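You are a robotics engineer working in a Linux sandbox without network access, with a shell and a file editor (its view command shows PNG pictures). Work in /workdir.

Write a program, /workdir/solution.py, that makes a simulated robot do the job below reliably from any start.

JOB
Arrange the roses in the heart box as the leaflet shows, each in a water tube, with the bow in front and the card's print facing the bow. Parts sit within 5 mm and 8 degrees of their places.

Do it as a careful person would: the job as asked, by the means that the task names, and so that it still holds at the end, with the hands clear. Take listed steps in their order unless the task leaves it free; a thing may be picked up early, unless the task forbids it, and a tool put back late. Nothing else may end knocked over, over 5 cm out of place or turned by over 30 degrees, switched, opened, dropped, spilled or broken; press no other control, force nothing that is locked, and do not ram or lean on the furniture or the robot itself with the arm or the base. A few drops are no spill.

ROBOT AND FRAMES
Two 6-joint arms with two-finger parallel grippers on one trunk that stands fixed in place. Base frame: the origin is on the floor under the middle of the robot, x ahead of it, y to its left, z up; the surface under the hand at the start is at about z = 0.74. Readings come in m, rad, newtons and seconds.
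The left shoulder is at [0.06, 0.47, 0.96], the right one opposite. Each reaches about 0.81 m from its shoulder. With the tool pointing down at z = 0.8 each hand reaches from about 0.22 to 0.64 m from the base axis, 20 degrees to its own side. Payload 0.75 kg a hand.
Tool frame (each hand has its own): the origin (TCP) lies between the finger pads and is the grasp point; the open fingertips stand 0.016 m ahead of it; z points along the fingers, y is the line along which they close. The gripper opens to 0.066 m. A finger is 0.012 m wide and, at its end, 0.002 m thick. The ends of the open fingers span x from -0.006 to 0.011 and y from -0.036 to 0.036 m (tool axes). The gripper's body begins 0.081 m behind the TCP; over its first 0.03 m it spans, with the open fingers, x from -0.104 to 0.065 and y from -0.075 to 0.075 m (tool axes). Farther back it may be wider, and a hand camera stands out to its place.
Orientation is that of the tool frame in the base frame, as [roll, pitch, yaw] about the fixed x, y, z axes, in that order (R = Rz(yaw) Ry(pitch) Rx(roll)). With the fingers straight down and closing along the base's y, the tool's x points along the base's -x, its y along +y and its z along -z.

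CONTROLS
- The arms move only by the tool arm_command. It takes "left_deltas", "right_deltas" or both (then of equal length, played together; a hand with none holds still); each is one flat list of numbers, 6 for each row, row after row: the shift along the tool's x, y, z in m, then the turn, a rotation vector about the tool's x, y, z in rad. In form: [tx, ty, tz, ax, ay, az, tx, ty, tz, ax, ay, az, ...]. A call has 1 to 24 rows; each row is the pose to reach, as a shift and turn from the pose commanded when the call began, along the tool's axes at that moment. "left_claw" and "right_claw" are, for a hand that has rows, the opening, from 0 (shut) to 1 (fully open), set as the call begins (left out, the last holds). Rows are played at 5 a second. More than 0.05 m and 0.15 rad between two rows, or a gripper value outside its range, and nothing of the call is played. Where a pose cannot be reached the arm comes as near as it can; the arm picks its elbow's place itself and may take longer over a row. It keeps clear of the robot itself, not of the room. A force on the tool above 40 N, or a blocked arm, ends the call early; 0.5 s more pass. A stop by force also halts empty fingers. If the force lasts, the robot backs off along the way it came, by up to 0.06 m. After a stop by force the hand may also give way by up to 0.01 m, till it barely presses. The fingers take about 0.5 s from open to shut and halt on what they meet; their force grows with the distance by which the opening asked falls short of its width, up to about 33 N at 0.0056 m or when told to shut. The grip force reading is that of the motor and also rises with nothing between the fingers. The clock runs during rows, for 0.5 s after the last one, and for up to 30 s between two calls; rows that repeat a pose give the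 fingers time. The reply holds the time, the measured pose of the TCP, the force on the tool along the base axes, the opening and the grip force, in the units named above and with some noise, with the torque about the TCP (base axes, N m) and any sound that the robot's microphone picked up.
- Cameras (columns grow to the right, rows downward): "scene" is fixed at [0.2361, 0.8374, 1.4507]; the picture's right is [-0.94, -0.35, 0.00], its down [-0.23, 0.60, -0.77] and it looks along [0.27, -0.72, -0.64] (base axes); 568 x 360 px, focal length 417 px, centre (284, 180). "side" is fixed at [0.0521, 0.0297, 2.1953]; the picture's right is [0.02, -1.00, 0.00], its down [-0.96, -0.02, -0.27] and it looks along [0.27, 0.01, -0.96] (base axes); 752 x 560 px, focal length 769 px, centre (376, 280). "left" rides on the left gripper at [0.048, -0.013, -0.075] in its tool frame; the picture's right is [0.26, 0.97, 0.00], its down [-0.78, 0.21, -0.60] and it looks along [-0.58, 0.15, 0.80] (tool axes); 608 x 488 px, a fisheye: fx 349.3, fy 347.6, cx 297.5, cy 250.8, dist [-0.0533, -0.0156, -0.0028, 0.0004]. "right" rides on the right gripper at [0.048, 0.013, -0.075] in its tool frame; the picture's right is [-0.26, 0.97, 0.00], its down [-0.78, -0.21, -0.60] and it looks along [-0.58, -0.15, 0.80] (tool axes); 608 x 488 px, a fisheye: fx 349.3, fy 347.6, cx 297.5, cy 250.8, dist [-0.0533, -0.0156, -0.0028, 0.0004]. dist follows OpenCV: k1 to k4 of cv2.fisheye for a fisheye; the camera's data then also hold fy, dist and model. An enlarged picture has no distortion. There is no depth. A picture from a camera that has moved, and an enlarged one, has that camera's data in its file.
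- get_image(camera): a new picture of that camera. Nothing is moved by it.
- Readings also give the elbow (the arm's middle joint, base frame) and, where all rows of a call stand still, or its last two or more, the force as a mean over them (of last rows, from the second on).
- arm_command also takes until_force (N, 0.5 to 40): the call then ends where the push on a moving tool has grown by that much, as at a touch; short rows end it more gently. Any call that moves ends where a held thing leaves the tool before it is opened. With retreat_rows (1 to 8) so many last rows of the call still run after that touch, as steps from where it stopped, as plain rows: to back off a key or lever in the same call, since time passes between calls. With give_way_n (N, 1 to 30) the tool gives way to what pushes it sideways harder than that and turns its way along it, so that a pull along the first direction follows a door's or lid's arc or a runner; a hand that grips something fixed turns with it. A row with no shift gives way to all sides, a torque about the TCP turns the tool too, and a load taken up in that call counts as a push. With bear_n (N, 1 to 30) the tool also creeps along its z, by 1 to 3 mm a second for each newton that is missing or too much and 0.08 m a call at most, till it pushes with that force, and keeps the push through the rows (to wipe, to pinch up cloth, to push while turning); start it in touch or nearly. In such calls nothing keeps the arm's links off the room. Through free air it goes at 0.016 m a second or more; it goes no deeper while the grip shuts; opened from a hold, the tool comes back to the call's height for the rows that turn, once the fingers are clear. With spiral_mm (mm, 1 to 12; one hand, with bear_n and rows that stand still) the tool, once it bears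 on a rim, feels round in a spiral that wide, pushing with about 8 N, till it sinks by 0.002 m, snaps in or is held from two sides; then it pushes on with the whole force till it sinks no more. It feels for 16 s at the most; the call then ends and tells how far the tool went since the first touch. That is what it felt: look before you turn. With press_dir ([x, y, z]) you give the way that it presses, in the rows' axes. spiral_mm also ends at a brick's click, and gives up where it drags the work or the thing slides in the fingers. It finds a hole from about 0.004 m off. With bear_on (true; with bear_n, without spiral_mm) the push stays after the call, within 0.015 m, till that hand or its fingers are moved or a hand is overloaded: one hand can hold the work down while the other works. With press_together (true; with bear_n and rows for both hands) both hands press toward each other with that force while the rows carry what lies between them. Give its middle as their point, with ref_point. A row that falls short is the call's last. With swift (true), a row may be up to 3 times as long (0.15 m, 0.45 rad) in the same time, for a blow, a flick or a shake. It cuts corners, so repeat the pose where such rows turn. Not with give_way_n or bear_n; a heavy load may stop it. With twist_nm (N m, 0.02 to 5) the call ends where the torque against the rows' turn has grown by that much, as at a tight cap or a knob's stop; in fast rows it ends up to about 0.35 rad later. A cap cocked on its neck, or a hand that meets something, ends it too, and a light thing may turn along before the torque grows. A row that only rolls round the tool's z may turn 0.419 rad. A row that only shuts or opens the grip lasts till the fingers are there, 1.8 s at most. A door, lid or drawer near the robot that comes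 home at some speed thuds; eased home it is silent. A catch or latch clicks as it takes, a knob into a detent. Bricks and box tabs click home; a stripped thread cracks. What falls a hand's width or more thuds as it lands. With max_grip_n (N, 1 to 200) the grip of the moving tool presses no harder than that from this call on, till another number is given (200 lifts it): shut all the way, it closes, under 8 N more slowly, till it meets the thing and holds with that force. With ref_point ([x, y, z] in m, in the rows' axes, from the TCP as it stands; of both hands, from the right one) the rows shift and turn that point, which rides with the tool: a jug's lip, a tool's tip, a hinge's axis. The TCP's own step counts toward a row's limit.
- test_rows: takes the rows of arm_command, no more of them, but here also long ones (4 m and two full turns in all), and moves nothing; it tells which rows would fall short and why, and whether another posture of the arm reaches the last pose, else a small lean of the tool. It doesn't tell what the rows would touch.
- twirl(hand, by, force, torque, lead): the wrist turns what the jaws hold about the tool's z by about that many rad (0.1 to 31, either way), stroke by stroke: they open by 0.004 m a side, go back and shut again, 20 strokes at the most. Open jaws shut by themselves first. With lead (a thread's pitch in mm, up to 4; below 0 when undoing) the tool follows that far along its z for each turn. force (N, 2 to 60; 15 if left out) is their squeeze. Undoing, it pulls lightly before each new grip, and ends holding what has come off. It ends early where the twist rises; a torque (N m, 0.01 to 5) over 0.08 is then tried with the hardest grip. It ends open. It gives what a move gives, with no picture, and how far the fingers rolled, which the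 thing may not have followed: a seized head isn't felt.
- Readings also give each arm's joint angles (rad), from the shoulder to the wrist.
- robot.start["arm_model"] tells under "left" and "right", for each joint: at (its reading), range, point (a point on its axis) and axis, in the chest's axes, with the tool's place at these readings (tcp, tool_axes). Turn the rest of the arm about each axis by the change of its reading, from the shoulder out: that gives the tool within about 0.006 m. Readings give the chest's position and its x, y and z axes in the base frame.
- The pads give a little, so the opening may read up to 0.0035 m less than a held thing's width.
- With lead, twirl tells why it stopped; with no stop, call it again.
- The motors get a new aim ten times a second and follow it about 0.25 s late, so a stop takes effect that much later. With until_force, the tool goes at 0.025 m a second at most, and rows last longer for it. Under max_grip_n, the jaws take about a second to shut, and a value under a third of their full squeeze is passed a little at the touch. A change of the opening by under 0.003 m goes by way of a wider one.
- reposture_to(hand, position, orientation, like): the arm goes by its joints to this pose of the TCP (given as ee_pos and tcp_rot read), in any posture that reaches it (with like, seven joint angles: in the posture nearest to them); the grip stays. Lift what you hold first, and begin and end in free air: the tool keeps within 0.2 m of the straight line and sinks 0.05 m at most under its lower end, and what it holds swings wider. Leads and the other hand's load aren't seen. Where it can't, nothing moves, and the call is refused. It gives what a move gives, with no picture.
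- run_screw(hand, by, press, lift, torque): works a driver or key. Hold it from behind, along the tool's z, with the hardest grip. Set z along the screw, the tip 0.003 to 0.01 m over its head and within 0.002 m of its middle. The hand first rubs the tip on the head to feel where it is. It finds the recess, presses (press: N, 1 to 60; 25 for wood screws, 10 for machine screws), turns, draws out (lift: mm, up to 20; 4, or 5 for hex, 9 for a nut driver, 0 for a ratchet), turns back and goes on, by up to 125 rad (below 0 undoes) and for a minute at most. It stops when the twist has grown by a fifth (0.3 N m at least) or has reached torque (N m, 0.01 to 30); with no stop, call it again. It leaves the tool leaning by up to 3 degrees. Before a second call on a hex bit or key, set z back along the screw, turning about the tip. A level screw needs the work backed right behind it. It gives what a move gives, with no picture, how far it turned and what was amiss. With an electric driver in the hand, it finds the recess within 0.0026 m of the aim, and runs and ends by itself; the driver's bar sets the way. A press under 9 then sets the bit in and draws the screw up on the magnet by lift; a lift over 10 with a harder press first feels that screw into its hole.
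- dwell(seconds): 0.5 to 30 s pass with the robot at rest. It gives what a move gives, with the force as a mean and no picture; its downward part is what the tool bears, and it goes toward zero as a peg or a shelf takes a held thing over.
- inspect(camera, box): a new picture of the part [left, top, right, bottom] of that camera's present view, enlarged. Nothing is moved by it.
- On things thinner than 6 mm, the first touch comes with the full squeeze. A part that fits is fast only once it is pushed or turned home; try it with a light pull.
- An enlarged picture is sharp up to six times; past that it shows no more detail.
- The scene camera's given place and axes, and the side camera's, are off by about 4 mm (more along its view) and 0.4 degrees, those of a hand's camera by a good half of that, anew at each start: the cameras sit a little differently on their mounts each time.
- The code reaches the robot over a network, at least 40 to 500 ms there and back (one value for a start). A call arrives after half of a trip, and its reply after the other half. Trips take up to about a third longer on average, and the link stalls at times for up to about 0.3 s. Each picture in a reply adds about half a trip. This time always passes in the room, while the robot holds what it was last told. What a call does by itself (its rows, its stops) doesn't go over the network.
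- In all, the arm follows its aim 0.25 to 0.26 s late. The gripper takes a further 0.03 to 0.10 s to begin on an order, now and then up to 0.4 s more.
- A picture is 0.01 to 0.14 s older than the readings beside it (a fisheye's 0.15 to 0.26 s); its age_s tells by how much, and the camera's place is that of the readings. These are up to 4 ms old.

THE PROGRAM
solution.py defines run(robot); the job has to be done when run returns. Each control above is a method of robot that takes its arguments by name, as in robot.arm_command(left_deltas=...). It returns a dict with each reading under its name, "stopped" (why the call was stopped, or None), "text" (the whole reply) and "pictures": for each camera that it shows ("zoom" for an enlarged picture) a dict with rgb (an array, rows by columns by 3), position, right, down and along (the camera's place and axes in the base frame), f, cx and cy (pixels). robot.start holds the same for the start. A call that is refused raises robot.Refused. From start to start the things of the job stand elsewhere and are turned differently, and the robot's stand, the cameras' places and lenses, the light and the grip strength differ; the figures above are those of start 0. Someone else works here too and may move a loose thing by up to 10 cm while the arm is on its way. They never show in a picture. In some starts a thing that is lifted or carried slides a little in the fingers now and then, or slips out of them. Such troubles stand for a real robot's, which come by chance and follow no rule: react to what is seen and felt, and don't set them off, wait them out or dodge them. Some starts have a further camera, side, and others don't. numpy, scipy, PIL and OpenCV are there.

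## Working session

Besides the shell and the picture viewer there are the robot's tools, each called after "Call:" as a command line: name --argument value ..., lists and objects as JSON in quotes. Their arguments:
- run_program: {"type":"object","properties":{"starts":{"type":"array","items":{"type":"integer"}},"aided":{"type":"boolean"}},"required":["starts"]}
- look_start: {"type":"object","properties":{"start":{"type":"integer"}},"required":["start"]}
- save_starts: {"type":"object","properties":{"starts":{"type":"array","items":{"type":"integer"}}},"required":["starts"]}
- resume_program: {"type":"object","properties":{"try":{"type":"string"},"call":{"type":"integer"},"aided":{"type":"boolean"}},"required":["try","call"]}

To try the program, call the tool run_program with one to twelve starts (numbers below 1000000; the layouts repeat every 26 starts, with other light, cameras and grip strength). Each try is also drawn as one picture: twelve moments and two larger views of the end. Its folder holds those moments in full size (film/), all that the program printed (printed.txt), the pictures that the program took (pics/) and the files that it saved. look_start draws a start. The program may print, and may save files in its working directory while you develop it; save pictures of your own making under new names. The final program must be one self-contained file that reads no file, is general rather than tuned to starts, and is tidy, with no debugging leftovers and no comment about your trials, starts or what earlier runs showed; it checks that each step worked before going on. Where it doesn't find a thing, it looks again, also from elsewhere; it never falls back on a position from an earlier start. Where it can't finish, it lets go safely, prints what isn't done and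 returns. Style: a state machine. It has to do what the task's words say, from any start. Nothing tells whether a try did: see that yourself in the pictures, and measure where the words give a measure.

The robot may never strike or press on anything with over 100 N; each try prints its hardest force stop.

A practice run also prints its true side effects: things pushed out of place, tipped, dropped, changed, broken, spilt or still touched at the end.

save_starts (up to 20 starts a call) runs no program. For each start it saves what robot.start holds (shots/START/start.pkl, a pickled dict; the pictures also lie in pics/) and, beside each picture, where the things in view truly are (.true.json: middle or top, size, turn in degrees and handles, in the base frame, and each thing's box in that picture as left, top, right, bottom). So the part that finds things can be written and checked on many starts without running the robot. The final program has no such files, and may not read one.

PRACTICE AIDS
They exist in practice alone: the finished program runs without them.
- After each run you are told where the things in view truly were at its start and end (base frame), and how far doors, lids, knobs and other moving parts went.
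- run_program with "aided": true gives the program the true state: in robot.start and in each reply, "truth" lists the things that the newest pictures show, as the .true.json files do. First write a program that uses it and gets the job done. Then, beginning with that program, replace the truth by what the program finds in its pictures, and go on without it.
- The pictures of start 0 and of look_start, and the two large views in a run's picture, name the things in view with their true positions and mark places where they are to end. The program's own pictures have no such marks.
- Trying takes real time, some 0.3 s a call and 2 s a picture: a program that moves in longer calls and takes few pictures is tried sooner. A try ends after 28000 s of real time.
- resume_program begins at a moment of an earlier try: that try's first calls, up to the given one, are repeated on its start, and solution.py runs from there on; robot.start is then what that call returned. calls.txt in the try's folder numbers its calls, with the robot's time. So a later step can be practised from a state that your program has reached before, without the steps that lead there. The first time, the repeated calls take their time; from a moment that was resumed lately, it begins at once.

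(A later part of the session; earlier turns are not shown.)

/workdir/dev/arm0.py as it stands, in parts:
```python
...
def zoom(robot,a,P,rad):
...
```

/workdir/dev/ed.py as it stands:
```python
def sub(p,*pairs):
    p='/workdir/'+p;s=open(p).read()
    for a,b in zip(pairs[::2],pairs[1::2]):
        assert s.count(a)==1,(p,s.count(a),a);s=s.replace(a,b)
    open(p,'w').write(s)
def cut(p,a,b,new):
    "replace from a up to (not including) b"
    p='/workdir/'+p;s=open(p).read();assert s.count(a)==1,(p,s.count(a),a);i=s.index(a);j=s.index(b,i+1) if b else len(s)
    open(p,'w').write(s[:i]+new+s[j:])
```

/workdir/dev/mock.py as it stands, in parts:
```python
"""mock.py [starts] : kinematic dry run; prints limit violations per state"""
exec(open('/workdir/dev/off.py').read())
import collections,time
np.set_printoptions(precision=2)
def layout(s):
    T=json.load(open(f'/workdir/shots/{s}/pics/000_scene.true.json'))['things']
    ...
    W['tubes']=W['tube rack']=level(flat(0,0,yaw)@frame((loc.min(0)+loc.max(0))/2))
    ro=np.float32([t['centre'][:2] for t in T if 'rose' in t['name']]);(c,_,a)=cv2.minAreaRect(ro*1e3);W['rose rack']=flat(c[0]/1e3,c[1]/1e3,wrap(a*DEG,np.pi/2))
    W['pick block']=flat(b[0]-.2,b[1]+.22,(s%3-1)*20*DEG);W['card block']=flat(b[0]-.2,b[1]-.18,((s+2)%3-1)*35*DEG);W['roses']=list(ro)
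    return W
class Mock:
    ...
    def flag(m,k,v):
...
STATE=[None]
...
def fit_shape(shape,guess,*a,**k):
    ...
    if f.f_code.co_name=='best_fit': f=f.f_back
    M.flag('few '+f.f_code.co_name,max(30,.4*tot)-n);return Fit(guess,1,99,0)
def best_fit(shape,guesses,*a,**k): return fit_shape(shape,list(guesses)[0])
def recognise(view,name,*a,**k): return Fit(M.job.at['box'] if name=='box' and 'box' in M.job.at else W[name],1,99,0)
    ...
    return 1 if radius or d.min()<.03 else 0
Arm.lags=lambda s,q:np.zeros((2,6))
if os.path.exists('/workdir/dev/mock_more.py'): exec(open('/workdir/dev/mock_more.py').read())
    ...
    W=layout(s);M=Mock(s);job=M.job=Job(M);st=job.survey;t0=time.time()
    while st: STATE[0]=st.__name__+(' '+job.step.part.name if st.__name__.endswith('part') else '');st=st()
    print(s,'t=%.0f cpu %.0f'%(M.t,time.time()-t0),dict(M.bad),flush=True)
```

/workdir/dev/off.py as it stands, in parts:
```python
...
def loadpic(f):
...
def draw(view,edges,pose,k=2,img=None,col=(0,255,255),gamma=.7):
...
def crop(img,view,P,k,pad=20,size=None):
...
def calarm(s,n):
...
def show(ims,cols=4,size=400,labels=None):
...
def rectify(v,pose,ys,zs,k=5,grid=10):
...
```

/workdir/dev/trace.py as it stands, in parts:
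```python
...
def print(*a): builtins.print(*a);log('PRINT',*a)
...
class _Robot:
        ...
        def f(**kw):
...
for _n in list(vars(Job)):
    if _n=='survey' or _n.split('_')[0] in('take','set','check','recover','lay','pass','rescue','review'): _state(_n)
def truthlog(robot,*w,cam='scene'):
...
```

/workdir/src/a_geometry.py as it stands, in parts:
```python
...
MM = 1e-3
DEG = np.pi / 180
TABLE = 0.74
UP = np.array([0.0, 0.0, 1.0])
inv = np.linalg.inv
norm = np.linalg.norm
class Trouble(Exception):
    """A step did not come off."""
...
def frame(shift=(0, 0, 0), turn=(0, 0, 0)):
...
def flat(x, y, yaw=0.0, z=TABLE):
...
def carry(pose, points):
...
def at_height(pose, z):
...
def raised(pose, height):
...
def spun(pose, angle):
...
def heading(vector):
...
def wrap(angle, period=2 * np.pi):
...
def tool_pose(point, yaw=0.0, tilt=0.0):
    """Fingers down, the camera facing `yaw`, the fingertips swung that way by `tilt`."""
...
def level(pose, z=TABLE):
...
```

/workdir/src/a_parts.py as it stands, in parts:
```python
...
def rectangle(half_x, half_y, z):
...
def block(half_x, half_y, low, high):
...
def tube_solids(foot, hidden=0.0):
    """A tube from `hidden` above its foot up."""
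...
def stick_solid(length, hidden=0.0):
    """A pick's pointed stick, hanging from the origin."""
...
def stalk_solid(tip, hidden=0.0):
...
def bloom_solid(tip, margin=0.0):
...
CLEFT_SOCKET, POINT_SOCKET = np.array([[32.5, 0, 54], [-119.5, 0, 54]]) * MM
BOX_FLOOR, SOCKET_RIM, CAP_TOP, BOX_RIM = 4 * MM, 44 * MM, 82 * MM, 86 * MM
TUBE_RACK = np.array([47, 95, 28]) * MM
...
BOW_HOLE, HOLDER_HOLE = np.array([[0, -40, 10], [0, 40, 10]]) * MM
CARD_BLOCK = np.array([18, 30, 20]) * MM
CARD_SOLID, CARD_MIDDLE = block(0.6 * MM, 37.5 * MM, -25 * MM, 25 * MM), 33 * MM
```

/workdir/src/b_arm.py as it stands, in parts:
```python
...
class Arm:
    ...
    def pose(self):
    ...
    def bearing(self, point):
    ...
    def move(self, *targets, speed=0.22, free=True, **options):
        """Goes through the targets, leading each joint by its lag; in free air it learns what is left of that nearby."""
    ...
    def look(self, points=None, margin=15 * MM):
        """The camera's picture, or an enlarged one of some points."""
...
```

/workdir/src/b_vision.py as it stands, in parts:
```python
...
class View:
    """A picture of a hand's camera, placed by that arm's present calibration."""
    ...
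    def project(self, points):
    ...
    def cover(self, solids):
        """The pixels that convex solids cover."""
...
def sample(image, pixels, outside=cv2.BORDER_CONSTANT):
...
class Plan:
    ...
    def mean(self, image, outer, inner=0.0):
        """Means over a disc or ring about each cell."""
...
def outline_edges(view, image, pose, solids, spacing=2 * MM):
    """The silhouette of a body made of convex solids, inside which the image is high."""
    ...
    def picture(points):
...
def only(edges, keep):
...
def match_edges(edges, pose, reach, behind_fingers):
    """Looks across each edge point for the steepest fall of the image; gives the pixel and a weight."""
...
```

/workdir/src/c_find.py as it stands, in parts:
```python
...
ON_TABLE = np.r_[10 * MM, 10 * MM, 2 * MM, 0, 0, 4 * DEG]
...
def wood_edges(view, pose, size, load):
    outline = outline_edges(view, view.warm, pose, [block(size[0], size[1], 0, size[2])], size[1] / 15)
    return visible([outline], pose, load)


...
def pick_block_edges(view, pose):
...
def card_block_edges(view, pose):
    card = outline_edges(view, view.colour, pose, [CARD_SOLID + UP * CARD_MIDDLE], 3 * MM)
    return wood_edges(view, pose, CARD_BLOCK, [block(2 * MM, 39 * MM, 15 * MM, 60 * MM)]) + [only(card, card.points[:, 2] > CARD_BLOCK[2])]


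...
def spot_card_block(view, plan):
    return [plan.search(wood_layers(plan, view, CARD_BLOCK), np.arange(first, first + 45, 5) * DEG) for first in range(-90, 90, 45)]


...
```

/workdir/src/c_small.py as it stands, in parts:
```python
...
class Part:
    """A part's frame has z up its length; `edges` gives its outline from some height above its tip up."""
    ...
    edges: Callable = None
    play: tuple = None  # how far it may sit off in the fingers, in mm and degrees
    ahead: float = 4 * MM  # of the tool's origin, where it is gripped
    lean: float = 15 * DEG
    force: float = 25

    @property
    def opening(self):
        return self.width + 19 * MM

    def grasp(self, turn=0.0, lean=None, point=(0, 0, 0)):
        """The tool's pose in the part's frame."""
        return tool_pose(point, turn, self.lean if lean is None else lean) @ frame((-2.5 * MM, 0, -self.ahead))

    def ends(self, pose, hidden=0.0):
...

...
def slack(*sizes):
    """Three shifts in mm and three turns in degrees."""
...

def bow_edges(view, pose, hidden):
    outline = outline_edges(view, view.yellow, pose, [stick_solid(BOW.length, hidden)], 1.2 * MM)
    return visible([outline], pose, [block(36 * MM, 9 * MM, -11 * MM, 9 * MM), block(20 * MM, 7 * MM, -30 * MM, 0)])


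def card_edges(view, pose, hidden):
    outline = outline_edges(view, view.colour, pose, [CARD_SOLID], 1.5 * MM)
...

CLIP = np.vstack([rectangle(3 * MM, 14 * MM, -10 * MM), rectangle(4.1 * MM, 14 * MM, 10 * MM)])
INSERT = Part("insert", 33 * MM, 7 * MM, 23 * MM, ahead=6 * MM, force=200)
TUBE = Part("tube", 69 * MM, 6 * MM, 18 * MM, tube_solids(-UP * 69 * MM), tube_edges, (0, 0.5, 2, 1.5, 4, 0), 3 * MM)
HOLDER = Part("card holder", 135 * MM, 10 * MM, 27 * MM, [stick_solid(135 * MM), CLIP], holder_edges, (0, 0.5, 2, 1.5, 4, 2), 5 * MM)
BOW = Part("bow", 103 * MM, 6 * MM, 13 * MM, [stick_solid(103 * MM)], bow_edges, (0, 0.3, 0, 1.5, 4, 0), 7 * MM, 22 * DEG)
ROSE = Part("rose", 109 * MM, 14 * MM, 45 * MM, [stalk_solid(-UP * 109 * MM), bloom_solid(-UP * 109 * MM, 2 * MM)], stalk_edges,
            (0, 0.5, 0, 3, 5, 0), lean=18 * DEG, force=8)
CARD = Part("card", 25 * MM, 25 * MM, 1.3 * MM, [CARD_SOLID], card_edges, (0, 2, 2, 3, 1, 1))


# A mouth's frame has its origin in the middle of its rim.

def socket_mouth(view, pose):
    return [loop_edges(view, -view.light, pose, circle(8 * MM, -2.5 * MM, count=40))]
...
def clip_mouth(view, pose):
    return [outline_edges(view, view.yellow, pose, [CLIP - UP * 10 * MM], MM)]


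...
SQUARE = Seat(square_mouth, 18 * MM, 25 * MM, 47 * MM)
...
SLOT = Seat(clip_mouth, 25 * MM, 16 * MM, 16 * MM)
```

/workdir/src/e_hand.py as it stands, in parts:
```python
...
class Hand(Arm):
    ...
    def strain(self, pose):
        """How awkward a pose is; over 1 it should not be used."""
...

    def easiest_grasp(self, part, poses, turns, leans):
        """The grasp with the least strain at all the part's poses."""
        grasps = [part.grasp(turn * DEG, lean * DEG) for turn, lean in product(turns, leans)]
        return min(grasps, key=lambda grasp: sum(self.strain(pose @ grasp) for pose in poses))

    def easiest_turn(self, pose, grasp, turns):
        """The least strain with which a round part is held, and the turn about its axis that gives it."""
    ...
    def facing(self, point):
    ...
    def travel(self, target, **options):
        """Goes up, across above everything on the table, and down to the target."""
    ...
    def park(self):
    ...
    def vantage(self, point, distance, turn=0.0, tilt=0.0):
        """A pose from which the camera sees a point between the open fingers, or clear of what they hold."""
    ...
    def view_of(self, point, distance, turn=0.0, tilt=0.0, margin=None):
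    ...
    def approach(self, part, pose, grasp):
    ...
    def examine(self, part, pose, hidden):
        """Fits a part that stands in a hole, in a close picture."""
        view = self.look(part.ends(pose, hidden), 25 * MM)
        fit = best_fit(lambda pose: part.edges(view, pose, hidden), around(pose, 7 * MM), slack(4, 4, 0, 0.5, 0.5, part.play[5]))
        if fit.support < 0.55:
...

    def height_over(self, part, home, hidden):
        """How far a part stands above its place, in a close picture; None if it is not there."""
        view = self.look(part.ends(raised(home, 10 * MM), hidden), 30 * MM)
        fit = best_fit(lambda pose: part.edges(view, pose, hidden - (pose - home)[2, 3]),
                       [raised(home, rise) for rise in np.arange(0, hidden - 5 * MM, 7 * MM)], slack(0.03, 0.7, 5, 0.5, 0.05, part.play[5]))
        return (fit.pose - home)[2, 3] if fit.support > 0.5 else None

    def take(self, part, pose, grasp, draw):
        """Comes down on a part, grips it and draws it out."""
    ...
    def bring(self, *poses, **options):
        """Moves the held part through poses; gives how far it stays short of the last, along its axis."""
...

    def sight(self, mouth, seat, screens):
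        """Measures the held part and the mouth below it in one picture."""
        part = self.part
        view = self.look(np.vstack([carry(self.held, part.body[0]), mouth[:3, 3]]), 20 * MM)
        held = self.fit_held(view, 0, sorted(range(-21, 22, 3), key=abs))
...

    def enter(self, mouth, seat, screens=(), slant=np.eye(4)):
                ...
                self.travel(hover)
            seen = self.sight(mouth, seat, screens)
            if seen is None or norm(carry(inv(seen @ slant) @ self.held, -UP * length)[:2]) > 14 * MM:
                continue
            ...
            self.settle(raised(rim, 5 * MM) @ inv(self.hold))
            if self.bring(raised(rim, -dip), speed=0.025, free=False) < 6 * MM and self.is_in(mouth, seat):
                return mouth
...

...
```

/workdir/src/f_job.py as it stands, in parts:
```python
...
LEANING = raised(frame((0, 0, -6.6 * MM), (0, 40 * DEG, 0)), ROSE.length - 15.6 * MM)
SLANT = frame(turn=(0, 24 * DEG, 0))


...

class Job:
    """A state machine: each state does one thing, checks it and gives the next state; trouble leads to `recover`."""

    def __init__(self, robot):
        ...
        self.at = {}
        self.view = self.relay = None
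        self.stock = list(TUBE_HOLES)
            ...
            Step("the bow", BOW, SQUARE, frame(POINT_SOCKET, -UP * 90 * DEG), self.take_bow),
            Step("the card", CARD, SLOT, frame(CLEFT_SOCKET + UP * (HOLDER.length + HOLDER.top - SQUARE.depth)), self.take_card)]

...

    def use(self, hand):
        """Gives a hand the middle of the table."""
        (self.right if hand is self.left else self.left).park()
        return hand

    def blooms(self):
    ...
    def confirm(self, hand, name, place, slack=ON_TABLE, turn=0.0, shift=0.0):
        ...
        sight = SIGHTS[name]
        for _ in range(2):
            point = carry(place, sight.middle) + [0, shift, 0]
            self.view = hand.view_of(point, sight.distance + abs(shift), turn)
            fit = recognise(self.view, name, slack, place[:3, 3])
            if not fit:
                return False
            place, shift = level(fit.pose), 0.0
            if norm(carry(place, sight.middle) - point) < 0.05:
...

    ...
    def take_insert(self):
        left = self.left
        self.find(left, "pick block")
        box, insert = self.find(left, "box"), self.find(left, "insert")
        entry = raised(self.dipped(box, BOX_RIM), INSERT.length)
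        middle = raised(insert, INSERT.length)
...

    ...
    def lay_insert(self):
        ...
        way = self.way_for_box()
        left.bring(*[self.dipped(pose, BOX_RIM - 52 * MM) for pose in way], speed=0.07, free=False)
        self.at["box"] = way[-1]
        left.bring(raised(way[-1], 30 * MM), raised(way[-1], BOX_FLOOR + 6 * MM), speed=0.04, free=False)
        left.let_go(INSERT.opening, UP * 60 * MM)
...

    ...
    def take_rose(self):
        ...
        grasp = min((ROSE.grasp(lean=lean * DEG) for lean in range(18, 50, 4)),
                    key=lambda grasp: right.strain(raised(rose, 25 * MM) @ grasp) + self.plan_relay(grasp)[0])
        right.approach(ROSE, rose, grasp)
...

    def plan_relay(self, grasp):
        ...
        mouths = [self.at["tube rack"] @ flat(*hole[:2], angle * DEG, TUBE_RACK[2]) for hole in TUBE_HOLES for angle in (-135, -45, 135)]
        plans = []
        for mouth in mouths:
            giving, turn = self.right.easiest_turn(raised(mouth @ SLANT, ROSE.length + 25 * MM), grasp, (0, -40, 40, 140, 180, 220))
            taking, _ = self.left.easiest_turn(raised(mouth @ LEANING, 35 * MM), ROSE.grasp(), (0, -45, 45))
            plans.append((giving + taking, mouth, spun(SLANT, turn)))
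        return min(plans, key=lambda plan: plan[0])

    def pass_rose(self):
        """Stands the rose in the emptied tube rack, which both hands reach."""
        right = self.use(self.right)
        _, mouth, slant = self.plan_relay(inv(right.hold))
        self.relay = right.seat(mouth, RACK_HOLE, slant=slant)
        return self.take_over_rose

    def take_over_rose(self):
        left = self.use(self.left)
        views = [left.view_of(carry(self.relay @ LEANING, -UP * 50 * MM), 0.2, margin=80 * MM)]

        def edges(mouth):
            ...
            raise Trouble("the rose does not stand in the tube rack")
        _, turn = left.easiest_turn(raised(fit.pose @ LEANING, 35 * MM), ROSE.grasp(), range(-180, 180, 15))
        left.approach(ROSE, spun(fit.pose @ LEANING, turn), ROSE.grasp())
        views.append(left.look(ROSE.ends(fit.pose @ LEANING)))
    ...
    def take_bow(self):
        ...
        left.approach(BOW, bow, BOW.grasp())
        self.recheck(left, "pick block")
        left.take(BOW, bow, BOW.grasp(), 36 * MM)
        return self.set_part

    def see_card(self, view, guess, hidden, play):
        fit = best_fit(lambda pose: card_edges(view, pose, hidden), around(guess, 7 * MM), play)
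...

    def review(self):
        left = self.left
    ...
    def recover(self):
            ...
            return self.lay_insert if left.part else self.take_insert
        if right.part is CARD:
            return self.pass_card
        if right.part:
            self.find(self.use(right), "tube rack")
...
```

```bash
cd /workdir; sed -i "s/W\['roses'\]=list(ro)/W['roses']=list(carry(W['rose rack'],ROSE_HOLES[:8])[:,:2])/" dev/mock.py; python3 - <<'E'
import sys;sys.path.insert(0,'/workdir/dev')
from ed import *
sub('dev/mock.py',"ro=np.float32([t['centre'][:2] for t in T if 'rose' in t['name']]);(c,_,a)=cv2.minAreaRect(ro*1e3);W['rose rack']=flat(c[0]/1e3,c[1]/1e3,wrap(a*DEG,np.pi/2))",
"pk=np.array(sorted(t['centre'][:2] for t in T if 'pink' in t['name']));W['rose rack']=flat(*pk[0],heading(pk[1]-pk[0])+np.arctan(.5))@frame((.08,-.08,0))")
E
(timeout 560 python3 dev/mock.py $(seq 0 12) > /tmp/m1 2>&1 &  timeout 560 python3 dev/mock.py $(seq 13 25) >/tmp/m2 2>&1; wait); cat /tmp/m1 /tmp/m2 | tr -d "'"
```

```text
0 t=853 cpu 9 {lay_insert: {lq4lo: 0.128}, take_rose: {few recheck: 17.4}, take_bow: {few recheck: 13.0}, check_part bow: {few height_over: 30.0}, set_part card: {few sight: 30.0, few fit_held: 23.4}}
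1 t=800 cpu 11 {take_rose: {few recheck: 17.2}, take_bow: {few recheck: 13.0}, check_part bow: {few height_over: 30.0}, take_card: {rq4lo: 0.265}, pass_card: {rq4lo: 0.266}, set_part card: {few sight: 30.0, few fit_held: 22.4}}
2 t=785 cpu 9 {take_rose: {few recheck: 22.0}, take_bow: {few recheck: 13.0}, check_part bow: {few height_over: 30.0}, set_part card: {few sight: 30.0, few fit_held: 23.4}}
3 t=787 cpu 9 {take_rose: {few recheck: 17.0}, pass_rose: {few sight: 9.0}, take_bow: {few recheck: 13.0}, check_part bow: {few height_over: 30.0}, set_part card: {few sight: 30.0, few fit_held: 23.4}}
4 t=785 cpu 11 {take_rose: {few recheck: 17.0}, pass_rose: {few sight: 30.0}, take_bow: {few recheck: 13.0}, check_part bow: {few height_over: 30.0}, take_card: {rq4lo: 0.333, rjump: 0.421, rq5: 0.142}, pass_card: {rq4lo: 0.331, rq5: 0.096, rjump: 0.621}, set_part card: {few sight: 30.0, few fit_held: 23.4}}
5 t=797 cpu 8 {take_rose: {few recheck: 18.4}, pass_rose: {few sight: 30.0}, take_bow: {few recheck: 13.0}, check_part bow: {few height_over: 30.0}, set_part card: {few sight: 30.0, few fit_held: 23.4}}
6 t=780 cpu 7 {take_rose: {few recheck: 14.8}, take_bow: {few recheck: 13.0}, check_part bow: {few height_over: 30.0}, set_part card: {few sight: 30.0, few fit_held: 22.4}}
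7 t=878 cpu 11 {lay_insert: {lq4lo: 0.089}, take_rose: {few recheck: 14.8}, take_bow: {few recheck: 13.0}, check_part bow: {few height_over: 30.0}, take_card: {rq4lo: 0.216}, pass_card: {rq4lo: 0.216}, set_part card: {few sight: 30.0, few fit_held: 23.4}}
8 t=790 cpu 12 {take_rose: {few recheck: 25.2}, pass_rose: {few sight: 30.0, rreach: 0.006, rq1: 0.079}, take_bow: {few recheck: 13.0}, check_part bow: {few height_over: 30.0}, set_part card: {few sight: 30.0, few fit_held: 23.4}}
9 t=788 cpu 10 {take_rose: {few recheck: 17.0}, take_bow: {few recheck: 13.0}, check_part bow: {few height_over: 30.0}, set_part card: {few sight: 30.0, few fit_held: 23.4}}
10 t=793 cpu 10 {take_rose: {few recheck: 17.0}, take_bow: {few recheck: 13.0}, check_part bow: {few height_over: 30.0}, take_card: {rq4lo: 0.298, rjump: 0.009, rq5: 0.113}, pass_card: {rq4lo: 0.298, rq5: 0.042, rjump: 0.083}, set_part card: {few sight: 30.0, few fit_held: 23.4}}
11 t=861 cpu 11 {lay_insert: {lq4lo: 0.143}, take_rose: {few recheck: 20.4}, pass_rose: {few sight: 2.0}, take_bow: {few recheck: 13.0}, check_part bow: {few height_over: 30.0}, set_part card: {few sight: 30.0, few fit_held: 21.8}}
12 t=818 cpu 10 {take_rose: {few recheck: 25.0}, pass_rose: {few sight: 30.0}, take_bow: {few recheck: 13.0}, check_part bow: {few height_over: 30.0}, set_part card: {few sight: 30.0, lreach: 0.009, few fit_held: 23.4}}
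13 t=894 cpu 12 {lay_insert: {lq4lo: 0.206}, take_over_rose: {few take_over_rose: 30.0}, take_rose: {few recheck: 14.4}, take_bow: {few recheck: 13.0}, check_part bow: {few height_over: 30.0}, take_card: {rq4lo: 0.174}, pass_card: {rq4lo: 0.173}, set_part card: {few sight: 29.0, few fit_held: 23.4}}
14 t=847 cpu 10 {lay_insert: {lq4lo: 0.008}, take_rose: {few recheck: 22.6}, take_bow: {few recheck: 13.0}, check_part bow: {few height_over: 30.0}, set_part card: {few sight: 30.0, few fit_held: 23.4}}
15 t=837 cpu 8 {take_rose: {few recheck: 17.4}, take_bow: {few recheck: 13.0}, check_part bow: {few height_over: 30.0}, set_part card: {few sight: 30.0, few fit_held: 23.4}}
16 t=868 cpu 8 {lay_insert: {lq4lo: 0.008}, take_rose: {few recheck: 17.8}, take_bow: {few recheck: 13.0}, check_part bow: {few height_over: 30.0}, take_card: {rq4lo: 0.206, rq5: 0.152}, pass_card: {rq5: 0.027, rq4lo: 0.206}, set_part card: {few sight: 30.0, few fit_held: 23.4}}
17 t=822 cpu 8 {take_rose: {few recheck: 19.6}, pass_rose: {few sight: 30.0}, take_bow: {few recheck: 13.0}, check_part bow: {few height_over: 30.0}, set_part card: {few sight: 30.0, few fit_held: 23.4}}
18 t=788 cpu 7 {take_rose: {few recheck: 21.6}, pass_rose: {few sight: 17.0}, take_bow: {few recheck: 13.0}, check_part bow: {few height_over: 30.0}, set_part card: {few sight: 30.0, few fit_held: 23.4}}
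19 t=886 cpu 7 {take_over_rose: {few take_over_rose: 28.0}, take_rose: {few recheck: 13.8}, take_bow: {few recheck: 13.0}, check_part bow: {few height_over: 30.0}, take_card: {rq4lo: 0.257, rq5: 0.131}, pass_card: {rq5: 0.043, rq4lo: 0.257}, set_part card: {few sight: 30.0, few fit_held: 23.4}}
20 t=896 cpu 8 {take_rose: {few recheck: 23.0}, take_over_rose: {few take_over_rose: 30.0}, take_bow: {few recheck: 13.0}, check_part bow: {few height_over: 30.0}, set_part card: {few sight: 30.0, few fit_held: 23.4}}
21 t=780 cpu 9 {take_rose: {few recheck: 22.0}, take_bow: {few recheck: 13.0}, check_part bow: {few height_over: 30.0}, set_part card: {few sight: 30.0, few fit_held: 23.4}}
22 t=803 cpu 9 {take_rose: {few recheck: 15.2}, take_bow: {few recheck: 13.0}, check_part bow: {few height_over: 30.0}, take_card: {rq4lo: 0.327, rjump: 0.213, rq5: 0.082}, pass_card: {rq4lo: 0.327, rjump: 0.3}, set_part card: {few sight: 30.0, few fit_held: 23.4}}
23 t=857 cpu 12 {take_rose: {few recheck: 16.2}, take_bow: {few recheck: 13.0}, check_part bow: {few height_over: 30.0}, set_part card: {few sight: 30.0, few fit_held: 23.4}}
24 t=850 cpu 12 {take_rose: {few recheck: 16.0}, take_bow: {few recheck: 13.0}, check_part bow: {few height_over: 30.0}, set_part card: {few sight: 30.0, few fit_held: 23.4}}
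25 t=786 cpu 12 {take_rose: {few recheck: 16.8}, take_bow: {few recheck: 13.0}, check_part bow: {few height_over: 30.0}, take_card: {rq4lo: 0.197}, pass_card: {rq4lo: 0.198}, set_part card: {few sight: 30.0, few fit_held: 23.4}}
```

```bash
cd /workdir
cat > dev/t29.py <<'E'
exec(open('/workdir/dev/off.py').read())
F=['006_start0/pics/%03d_zoom.png'%i for i in(3,7,10,14)]+['007_start0/pics/%03d_zoom.png'%i for i in(19,24)]+[f[5:] for f in sorted(glob.glob('runs/012_start0/pics/*zoom.png'))[-2:]]
show([cv2.imread('runs/'+f) for f in F],4,360,[f[:3]+f[-13:-9] for f in F])
E
python3 dev/t29.py
```

```text
(no output)
```

View /workdir/out/a.png

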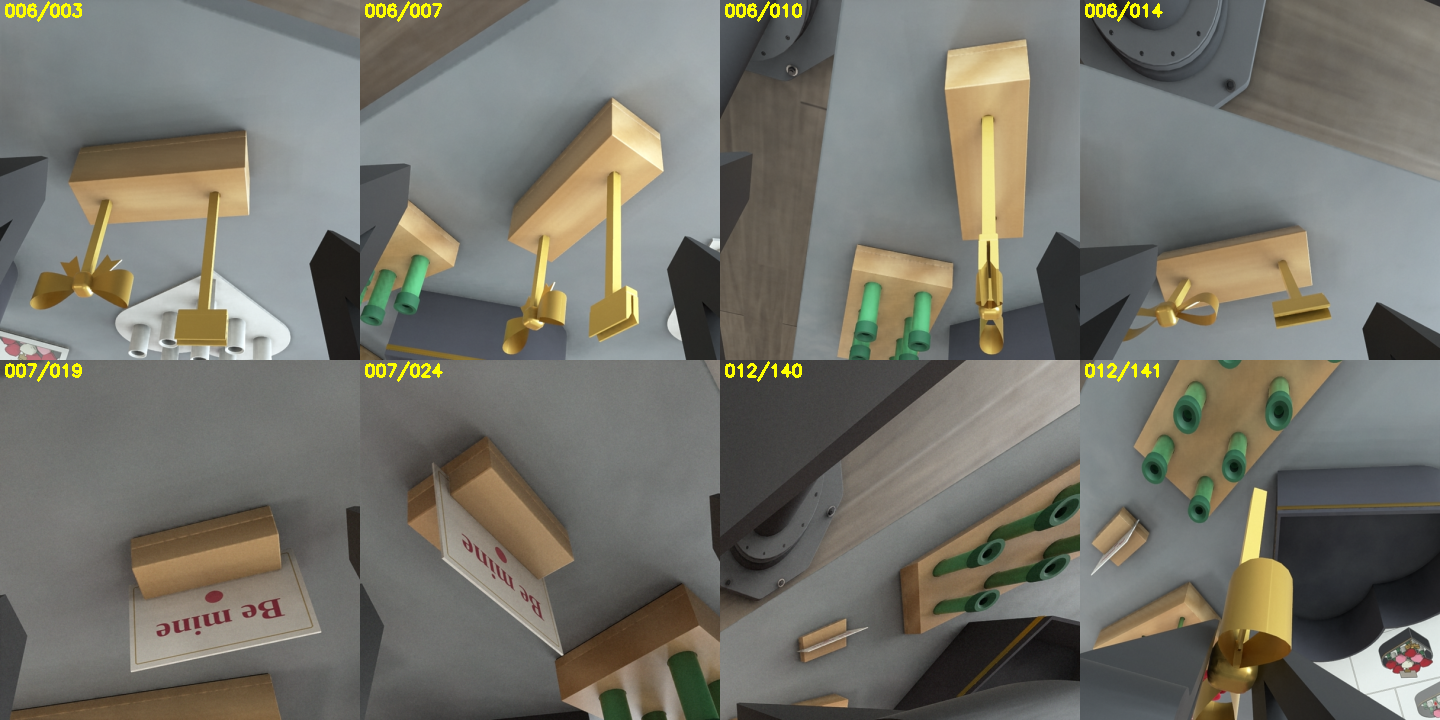

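```bash
cd /workdir; cat > dev/t29.py <<'E'
exec(open('/workdir/dev/off.py').read())
a=calarm(0,'left');V=[View(a,loadpic('runs/006_start0/pics/%03d_zoom.png'%i)) for i in(3,7,14)]
w=View(a,loadpic('runs/006_start0/pics/002_left.png'));B=recognise(w,'pick block').pose
Ps=[spun(fit_shape(lambda p:pick_block_edges(v,p),B,ON_TABLE).pose@frame(BOW_HOLE+UP*BOW.length),-90*DEG) for v in V]
def sol(x):
    return [block(x[0]*MM,x[0]*MM,-5*MM,x[1]*MM)]+[np.array([[s*u,t*y,z] for u,y,zs in((6,2,x[2:4]),(x[4],x[5],x[6:8]),(x[8],x[9],x[10:12])) for t in(1,-1) for z in zs])*MM for s in(1,-1)]
x0=[6,5,-6,5,26,7,-10,10,33,3,-10,10]+[0]*6
pz=lambda x,i:Ps[i]@frame((x[12+2*i]*MM,x[13+2*i]*MM,0))
from scipy.optimize import minimize
Y=[np.clip((v.yellow-.62)*8,-1,1) for v in V]
f=lambda x:-sum((v.cover(carry(pz(x,i),s) for s in sol(x))*Y[i]).sum() for i,v in enumerate(V[:2]))+2*np.sum((x-x0)**2)
x=np.array(x0,float)
for st in(2,1,1,.5,.5):
    for k in range(16): x=min((x+d*st*np.eye(18)[k] for d in(0,1,-1)),key=f)
print(x)
show([crop(draw(v,[outline_edges(v,v.yellow,pz(x,i),sol(x),MM)],pz(x,i),2,col=(255,0,255)),v,carry(Ps[i],np.vstack(sol(x))),2,40) for i,v in enumerate(V)]+[rectify(V[0],spun(pz(x,0),90*DEG),(-45,45),(-45,25))],4,360)
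E
python3 dev/t29.py
```

```text
[  6.5   0.5 -11.    1.5  26.    7.   -8.   10.5  31.    2.   -9.5  13.    1.    0.    1.5   0.    0.    0. ]
```

View /workdir/out/a.png

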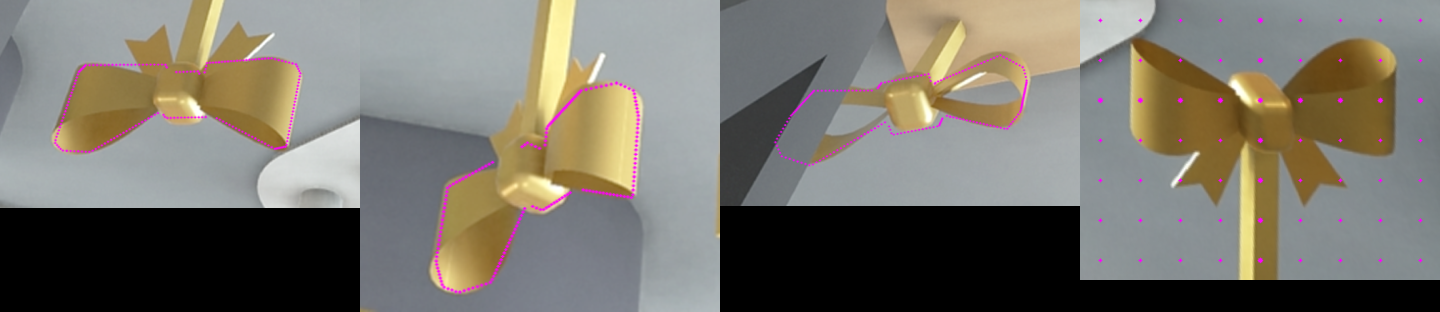

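```bash
cd /workdir; python3 - <<'E'
s=open('dev/t29.py').read();s=s[:s.index('def sol')]+'''
def sol(x):
    return [np.vstack([block(x[0]*MM,x[0]*MM,-9*MM,0),rectangle(4*MM,4*MM,x[1]*MM)])]+[np.array([[s*u,t*y,z] for u,y in((6,x[2]),(20,x[3]),(26,x[4]),(30,x[5]),(x[6],2)) for t in(1,-1) for z in (x[7]+x[8]*u/30,x[9]+x[10]*u/30)])*MM for s in(1,-1)]
x0=[6,3,2,6,7,5,32,-9,0,-1,13,0]+[1,0,0,1.5,0,0]
pz=lambda x,i:Ps[i]@frame((x[12+3*i]*MM,x[13+3*i]*MM,0),(0,0,x[11]*DEG))
def E(v,x,i):
    e=outline_edges(v,v.yellow,pz(x,i),sol(x),MM);return only(e,abs(e.points[:,0])+e.points[:,2]*2>0)
def f(x):
    t=0
    for i,v in enumerate(V[:2]):
        e,q,w=match_edges(E(v,x,i),pz(x,i),.002,True);d=np.sum((v.project(carry(pz(x,i),e.points))-q)*e.normals,1);t+=np.mean(w/(1+(d/1.5)**2))
    return -t+.001*np.sum((x-x0)**2)
x=np.array(x0,float)
for st in(1,1,.5,.5,.25,.25):
    for k in range(17): x=min((x+d*st*np.eye(18)[k] for d in(0,1,-1)),key=f)
print(x,f(x))
show([crop(draw(v,[E(v,x,i)],pz(x,i),2,col=(255,0,255)),v,carry(Ps[i],np.vstack(sol(x))),2,40) for i,v in enumerate(V[:2])],4,360)
'''
exec(s)
E
```

```text
[ 6.75  3.5   1.25  6.75  6.75  5.5  31.75 -9.75  1.   -1.   13.    0.25  1.25  0.5   0.    2.25  0.    0.  ] -1.6316900820101354
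```

```bash
cd /workdir; cat > /tmp/p.py <<'E'
import sys;sys.path.insert(0,'/workdir/dev')
from ed import *
sub('src/a_parts.py','''CARD_BLOCK = np.array([18, 30, 20]) * MM
CARD_SOLID, CARD_MIDDLE = block(0.6 * MM, 37.5 * MM, -25 * MM, 25 * MM), 33 * MM''','''CARD_BLOCK = np.array([30, 18, 20]) * MM
CARD_SOLID, CARD_MIDDLE = block(37.5 * MM, 0.6 * MM, -25 * MM, 25 * MM), 33 * MM
CLIP = np.vstack([rectangle(3 * MM, 14 * MM, -10 * MM), rectangle(4.1 * MM, 14 * MM, 10 * MM)])
BOW_KNOT = np.vstack([block(6.7 * MM, 6.7 * MM, -9 * MM, 0), rectangle(4 * MM, 4 * MM, 3.5 * MM)])
BOW_LOOP = np.array([[x, side * y, z] for x, y in ((6, 1.3), (20, 6.7), (26, 6.8), (30, 5.5), (31.8, 2))
                     for side in (1, -1) for z in (x / 30 - 9.7, 0.43 * x - 1)]) * MM''')
sub('src/c_find.py','[block(2 * MM, 39 * MM, 15 * MM, 60 * MM)]','[block(39 * MM, 2 * MM, 15 * MM, 60 * MM)]','size[1] / 15)','size.max() / 15)',
'for first in range(-90, 90, 45)]','for first in range(-180, 0, 45)]')
sub('src/c_small.py','''CLIP = np.vstack([rectangle(3 * MM, 14 * MM, -10 * MM), rectangle(4.1 * MM, 14 * MM, 10 * MM)])
''','','[CLIP - UP * 10 * MM], MM)]','[CLIP[:, [1, 0, 2]] - UP * 10 * MM], MM)]',
'''    play: tuple = None  # how far it may sit off in the fingers, in mm and degrees
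''','''    play: tuple = None  # how far it may sit off in the fingers, in mm and degrees
    rest: tuple = None  # and how far in its place
''','''def bow_edges(view, pose, hidden):
''','''def bow_edges(view, pose, hidden):
    """The loops of a bow that stands in a hole, else its stick."""
    if hidden > 15 * MM:
        outline = outline_edges(view, view.yellow, pose, [BOW_KNOT, BOW_LOOP, BOW_LOOP * [-1, 1, 1]], MM)
        return [only(outline, abs(outline.points[:, 0]) > -2 * outline.points[:, 2])]
''')
cut('src/c_small.py','INSERT = Part','\n\n# A mouth','''INSERT = Part("insert", 33 * MM, 7 * MM, 23 * MM, ahead=6 * MM, force=200)
STAND = Part("card block", 14 * MM, 44 * MM, 35 * MM, ahead=9 * MM)
TUBE = Part("tube", 69 * MM, 6 * MM, 18 * MM, tube_solids(-UP * 69 * MM), tube_edges,
            play=(0, 0.5, 2, 1.5, 4, 0), rest=(0, 1, 5, 0.5, 0, 0), ahead=3 * MM)
HOLDER = Part("card holder", 135 * MM, 10 * MM, 27 * MM, [stick_solid(135 * MM), CLIP], holder_edges,
              play=(0, 0.5, 2, 1.5, 4, 2), rest=(0, 1, 5, 0.5, 0, 3), ahead=5 * MM)
BOW = Part("bow", 103 * MM, 3 * MM, 13 * MM, [stick_solid(103 * MM)], bow_edges,
           play=(0, 0.3, 0, 1.5, 4, 0), rest=(1, 0, 5, 0, 0.5, 3), ahead=6 * MM, lean=22 * DEG)
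ROSE = Part("rose", 109 * MM, 14 * MM, 45 * MM, [stalk_solid(-UP * 109 * MM), bloom_solid(-UP * 109 * MM, 2 * MM)], stalk_edges,
            play=(0, 0.5, 0, 3, 5, 0), lean=18 * DEG, force=8)
CARD = Part("card", 25 * MM, 25 * MM, 1.3 * MM, [CARD_SOLID], card_edges, play=(1, 0.3, 1, 1, 3, 1), rest=(4, 0, 5, 0, 5, 3))
''')
sub('src/e_hand.py','''    def easiest_grasp(self, part, poses, turns, leans):''','''    def easiest_grasp(self, part, poses, turns, leans, point=(0, 0, 0)):''',
'part.grasp(turn * DEG, lean * DEG)','part.grasp(turn * DEG, lean * DEG, point)',
'slack(4, 4, 0, 0.5, 0.5, part.play[5])','slack(4, 4, 0, 0.5, 0.5, part.rest[5])','slack(0.03, 0.7, 5, 0.5, 0.05, part.play[5])','slack(*part.rest)',
'self.look(part.ends(pose, hidden), 25 * MM)','self.look(part.ends(pose, hidden), 40 * MM)','hidden), 30 * MM)','hidden), 40 * MM)',
'''    def sight(self, mouth, seat, screens):
        """Measures the held part and the mouth below it in one picture."""
        part = self.part
''','''    @property
    def sees_tip(self):
        return carry(self.hold, -UP * self.part.length)[0] < 50 * MM

    def sight(self, mouth, seat, screens):
        """Measures the held part and the mouth below it in one picture."""
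        part = self.part
''','            seen = self.sight(mouth, seat, screens)\n','            seen = self.sight(mouth, seat, screens) if self.sees_tip else mouth\n',
'< 6 * MM and self.is_in(mouth, seat):','< 6 * MM and (not self.sees_tip or self.is_in(mouth, seat)):')
sub('src/f_job.py','SLOT, frame(CLEFT_SOCKET + UP * (HOLDER.length + HOLDER.top - SQUARE.depth)),','SLOT, frame(CLEFT_SOCKET + UP * (HOLDER.length + HOLDER.top - SQUARE.depth), -UP * 90 * DEG),',
'''SLANT = frame(turn=(0, 24 * DEG, 0))
''','',
'''        left.bring(*[self.dipped(pose, BOX_RIM - 52 * MM) for pose in way], speed=0.07, free=False)
''','''        path = [self.dipped(pose, 32 * MM, dip=dip * DEG) @ inv(left.hold) for pose, dip in zip(way, (4, 0))]
        left.move(*map(left.within_reach, path), speed=0.07, free=False)
''','left.bring(raised(way[-1], 30 * MM), raised(way[-1], BOX_FLOOR + 6 * MM)','left.bring(raised(way[-1], BOX_FLOOR + 6 * MM)',
'''        for _ in range(2):
            rise = left.height_over(part, home, seat.depth)
            if rise is None or rise < 4 * MM:
                return rise is not None
            left.press(part, home, rise)
            left.approach(part, home, part.grasp())
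''','''        for pressed in range(2):
            if pressed or part in (BOW, CARD):
                left.travel(left.vantage(home[:3, 3], 0.18, -left.bearing(home[:3, 3]), 20 * DEG), **left.opening(left.SPAN))
            rise = left.height_over(part, home, seat.depth)
            if rise is None or rise < 4.5 * MM:
                return rise is not None
            left.press(part, home, rise)
''','''    def use(self, hand):
        """Gives a hand the middle of the table."""
        (self.right if hand is self.left else self.left).park()
        return hand
''','''    def other(self, hand):
        return self.right if hand is self.left else self.left

    def use(self, hand):
        """Gives a hand the middle of the table."""
        self.other(hand).park()
        return hand

    def show(self, hand):
        """Has the other hand's camera measure how a part hangs whose tip is out of the hand's own picture."""
        watcher, point = self.other(self.use(hand)), np.array([0.42, 0.1 * hand.shoulder[1], 1.03])
        hand.travel(tool_pose(point, hand.bearing(point), 20 * DEG))
        views = [watcher.view_of(hand.part.ends(hand.held).mean(0), 0.3, tilt=30 * DEG, margin=90 * MM), hand.look()]
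        fit = best_fit(lambda pose: [edges for view in views for edges in hand.part.edges(view, pose, 0)],
                       [hand.held @ frame(turn=(0, angle * DEG, 0)) for angle in sorted(range(-60, 61, 4), key=abs)], slack(2, 0.5, 2, 3, 6, 0))
        watcher.park()
        if fit.support < 0.45:
            raise Trouble(f"the {hand.part.name} is not to be seen in the fingers")
        hand.hold = inv(hand.pose) @ fit.pose
''','''        _, mouth, slant = self.plan_relay(inv(right.hold))
''','''        if not right.sees_tip:
            self.show(right)
            self.find(right, "tube rack")
        _, mouth, slant = self.plan_relay(inv(right.hold))
''','''        self.recheck(left, "pick block")
        left.take(BOW, bow, BOW.grasp(), 36 * MM)''','''        left.take(BOW, left.examine(BOW, bow, 28 * MM), BOW.grasp(), 36 * MM)''',
'key=lambda grasp: right.strain(raised(rose, 25 * MM) @ grasp) + self.plan_relay(grasp)[0])','key=lambda grasp: right.strain(raised(rose, 15 * MM) @ grasp) + self.plan_relay(grasp)[0])')
cut('src/f_job.py','        plans = []','        return min(plans','''        plans = []
        for mouth in sorted(mouths, key=lambda mouth: max(norm(mouth[:3, 3] - hand.shoulder) for hand in (self.left, self.right)))[:12]:
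            taking, _ = self.left.easiest_turn(raised(mouth @ LEANING, 35 * MM), ROSE.grasp(), (0, -60, 60))
            for tilt in (24, 32, 16):
                slant = frame(turn=(0, tilt * DEG, 0))
                giving, turn = self.right.easiest_turn(raised(mouth @ slant, ROSE.length + 25 * MM), grasp, (0, -40, 40, 140, 180, 220))
                plans.append((giving + taking + 0.1 * (tilt != 24), mouth, spun(slant, turn)))
''')
sub('src/f_job.py','''        views = [left.view_of(carry(self.relay @ LEANING, -UP * 50 * MM), 0.2, margin=80 * MM)]
''','''        rose = self.relay @ LEANING
        _, turn = left.easiest_turn(raised(rose, 35 * MM), ROSE.grasp(), range(-60, 61, 15))
        _, aside = left.easiest_turn(raised(spun(rose, turn), 70 * MM), ROSE.grasp(), (-55, 55))
        left.approach(ROSE, raised(spun(rose, turn + aside), 45 * MM), ROSE.grasp())
        views = [left.look(ROSE.ends(rose), 40 * MM)]
''','''        _, turn = left.easiest_turn(raised(fit.pose @ LEANING, 35 * MM), ROSE.grasp(), range(-180, 180, 15))
''','''        turned, self.relay = fit.pose[:3, 0] @ self.relay[:3, 0] < np.cos(30 * DEG), level(fit.pose, fit.pose[2, 3])
        if turned:
            return self.take_over_rose
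''')
cut('src/f_job.py','    def see_card','    def review','''    def find_card(self):
        """Notes the card's pose, with its print on the side of -y."""
        right = self.use(self.right)
        card = raised(self.find(right, "card block"), CARD_MIDDLE)
        right.travel(right.vantage(card[:3, 3], 0.18, heading(card[:, 1]) - right.bearing(card[:3, 3]), 15 * DEG))
        card = right.examine(CARD, card, 12 * MM)
        self.at["card"] = card if shows_print(right.look(carry(card, CARD_SOLID)), card) else spun(card, np.pi)
        return self.take_card

    def take_card(self):
        left, card = self.left, self.at["card"]
        poses = [raised(card, 20 * MM), raised(self.at["box"] @ self.step.place, CARD.length + SLOT.hover)]
        grasp = left.easiest_grasp(CARD, poses, [0], range(15, 51, 5), np.array([-12, 0, 16]) * MM)
        if left.strain(poses[0] @ grasp) > 0.8 and not self.lent:
            return self.lend_stand
        self.use(left).approach(CARD, card, grasp)
        left.take(CARD, left.examine(CARD, card, 12 * MM), grasp, 25 * MM)
        return self.set_part

    def lend_stand(self):
        """Stands the card with its block on the tube rack, where the left hand can take it with the print the right way."""
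        places = [self.left.facing(carry(self.at["tube rack"], (0, y * MM, TUBE_RACK[2]))) for y in (-45, 0, 45)]
        place = min(places, key=lambda place: max(norm(place[:3, 3] - hand.shoulder) for hand in (self.left, self.right)))
        home = level(self.at["card"])
        self.carry_stand(home, place)
        self.lent, self.at["card"] = (place, home), raised(place, CARD_MIDDLE)
        return self.take_card

    def carry_stand(self, *places):
        right, (start, end) = self.use(self.right), (raised(place, STAND.length) for place in places)
        grasp = right.easiest_grasp(STAND, [start, end], (0, 180), range(0, 36, 5))
        right.travel(raised(start, 70 * MM) @ grasp, **right.opening(STAND.opening))
        right.take(STAND, start, grasp, 10 * MM)
        right.bring(at_height(start, TABLE + 65 * MM), at_height(end, TABLE + 65 * MM), raised(end, 10 * MM), speed=0.1)
        right.bring(raised(end, -MM), speed=0.02, free=False)
        right.let_go(STAND.opening, UP * 70 * MM)

''')
sub('src/f_job.py','self.take_card)]','self.find_card)]','''        left = self.left
        left.view_of(carry(self.at["box"], (0.03, 0, 0.16)), 0.2, tilt=15 * DEG, margin=55 * MM)
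        self.find(left, "box")
''','''        if self.lent:
            self.carry_stand(*self.lent)
            self.lent = None
        left = self.use(self.left)
        self.find(left, "box")
''','self.view = self.relay = None','self.view = self.relay = self.lent = None','''        if right.part is CARD:
            return self.pass_card
''','','''class Job:''','''def shows_print(view, card):
    spots = np.array([[x, 0, z] for x in range(-28, 29) for z in range(-6, 16)]) * MM
    return np.mean(sample(view.rosy, view.project(carry(card, spots))) > 0.3) > 0.05


class Job:''')
sub('dev/mock.py','Arm.lags=','def shows_print(*a): return True\nArm.lags=',"W['card block']=flat(b[0]-.2,b[1]-.18,((s+2)%3-1)*35*DEG)","c=CARDS[s];W['card block']=flat(b[0]+.2-.003*c[1],b[1]+.42-.003*c[0],(c[2]-90)*DEG)",
"def layout(s):","CARDS=[(207,127,0),(200,132,-30),(210,140,0),(200,132,30),(185,132,0),(205,114,0),(222,138,-40),(200,132,0),(202,130,10),(208,110,-10),(215,115,-15),(218,138,-10),(206,130,-20),(203,124,20),(187,136,-35),(204,121,-5),(207,120,0),(231,124,30),(198,126,10),(194,139,-35),(209,135,-10),(193,125,-25),(198,132,0),(207,131,-20),(210,135,15),(207,130,-15)]\ndef layout(s):",
";st=st()\n",";st=st();M.flag('lent',bool(job.lent) and STATE[0]=='lend_stand');[M.flag('lean',np.arccos(-h.hold[2,2]).round(2)*57.3*(not h.sees_tip or h.part is CARD)) for h in(job.left,job.right) if h.part]\n",
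"M.flag('few '+","f.f_code.co_name!='recheck' and M.flag('few '+")
sub('dev/trace.py',"in('take','set','check',","in('take','set','lend','check',","if _n=='survey' or","if _n in('survey','find_card') or")
E
python3 /tmp/p.py; cat > dev/mockall.sh <<'E'
cd /workdir; (timeout 560 python3 dev/mock.py $(seq 0 12) > /tmp/m1 2>&1 &  timeout 560 python3 dev/mock.py $(seq 13 25) >/tmp/m2 2>&1; wait); cat /tmp/m1 /tmp/m2 | tr -d "':" | sed -E 's/ t=[0-9]+ cpu [0-9]+//'
E
bash dev/mockall.sh
```

```text
0 {take_over_rose {few take_over_rose 29.0}, take_card {lean 40.11}, set_part card {few sight 14.0, few fit_held 19.4}}
1 {take_over_rose {few take_over_rose 26.0}, take_card {lean 40.11}, set_part card {few sight 15.0, few fit_held 19.4}}
2 {take_over_rose {few take_over_rose 30.0}, take_card {lean 14.898}, set_part card {few sight 22.0, few fit_held 11.4}}
3 {take_over_rose {lq4lo 0.018, few take_over_rose 27.0}, take_card {lean 14.898}, set_part card {few sight 22.0, few fit_held 11.4}}
4 {take_over_rose {few take_over_rose 29.0}, take_rose {lean 25.785}, take_card {lean 14.898}, set_part card {few sight 24.0, few fit_held 11.4}}
5 {take_over_rose {few take_over_rose 27.0}, take_rose {lean 25.785}, take_card {lean 29.796}, set_part card {few sight 19.0, few fit_held 16.4}}
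6 {take_over_rose {few take_over_rose 30.0}, take_card {lean 14.898}, set_part card {few sight 22.0, few fit_held 11.4}}
7 {lay_insert {lq4lo 0.033}, take_over_rose {few take_over_rose 30.0}, take_card {lean 29.796}, set_part card {few sight 20.0, few fit_held 16.4}}
8 {take_over_rose {few take_over_rose 26.0}, take_rose {lean 45.84}, pass_rose {rreach 0.004}, take_card {lean 14.898}, set_part card {few sight 24.0, few fit_held 11.4}}
9 {take_over_rose {few take_over_rose 26.0}, take_card {lean 40.11}, set_part card {few sight 15.0, few fit_held 19.4}}
10 {take_over_rose {few take_over_rose 27.0}, take_card {lean 40.11}, set_part card {few sight 14.0, few fit_held 19.4}}
11 {lay_insert {lq4lo 0.001}, take_over_rose {few take_over_rose 27.0}, take_rose {lean 25.785}, take_card {lq1 0.036, llow 0.014, lean 49.851}, set_part card {few sight 30.0, few fit_held 17.4}}
12 {take_over_rose {few take_over_rose 28.0}, take_rose {lean 37.818}, take_card {lean 34.953}, set_part card {few sight 12.0, few fit_held 18.4}}
13 {take_over_rose {few take_over_rose 30.0}, take_card {lean 40.11}, set_part card {few sight 13.0, few fit_held 19.4}}
14 {take_over_rose {few take_over_rose 30.0}, take_card {lean 34.953}, set_part card {few sight 12.0, few fit_held 18.4}}
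15 {take_over_rose {few take_over_rose 27.0}, take_card {lean 34.953}, set_part card {few sight 7.0, few fit_held 18.4}}
16 {take_over_rose {few take_over_rose 27.0}, lend_stand {lent 1.0}, take_card {lean 14.898}, set_part card {few sight 25.0, few fit_held 11.4}}
17 {take_over_rose {few take_over_rose 27.0}, take_rose {lean 33.807}, take_card {lean 34.953}, set_part card {few sight 13.0, few fit_held 18.4}}
18 {take_over_rose {few take_over_rose 28.0}, take_card {lean 14.898}, set_part card {few sight 23.0, few fit_held 11.4}}
19 {take_over_rose {few take_over_rose 27.0}, take_card {lq1 0.032, llow 0.014, lean 49.851}, set_part card {few sight 30.0, few fit_held 17.4}}
20 {take_over_rose {few take_over_rose 30.0}, take_card {lean 40.11}, set_part card {few sight 15.0, few fit_held 19.4}}
21 {take_over_rose {few take_over_rose 27.0}, take_card {lean 20.055}, set_part card {few sight 22.0, few fit_held 12.4}}
22 {take_over_rose {few take_over_rose 28.0}, take_card {lean 14.898}, set_part card {few sight 22.0, few fit_held 11.4}}
23 {take_over_rose {few take_over_rose 25.0}, take_card {lean 34.953}, set_part card {few sight 11.0, few fit_held 18.4}}
24 {take_over_rose {few take_over_rose 27.0}, take_card {lean 25.212}, set_part card {few sight 21.0, few fit_held 14.4}}
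25 {take_over_rose {few take_over_rose 30.0}, take_card {lean 14.898}, set_part card {few sight 25.0, few fit_held 11.4}}
```

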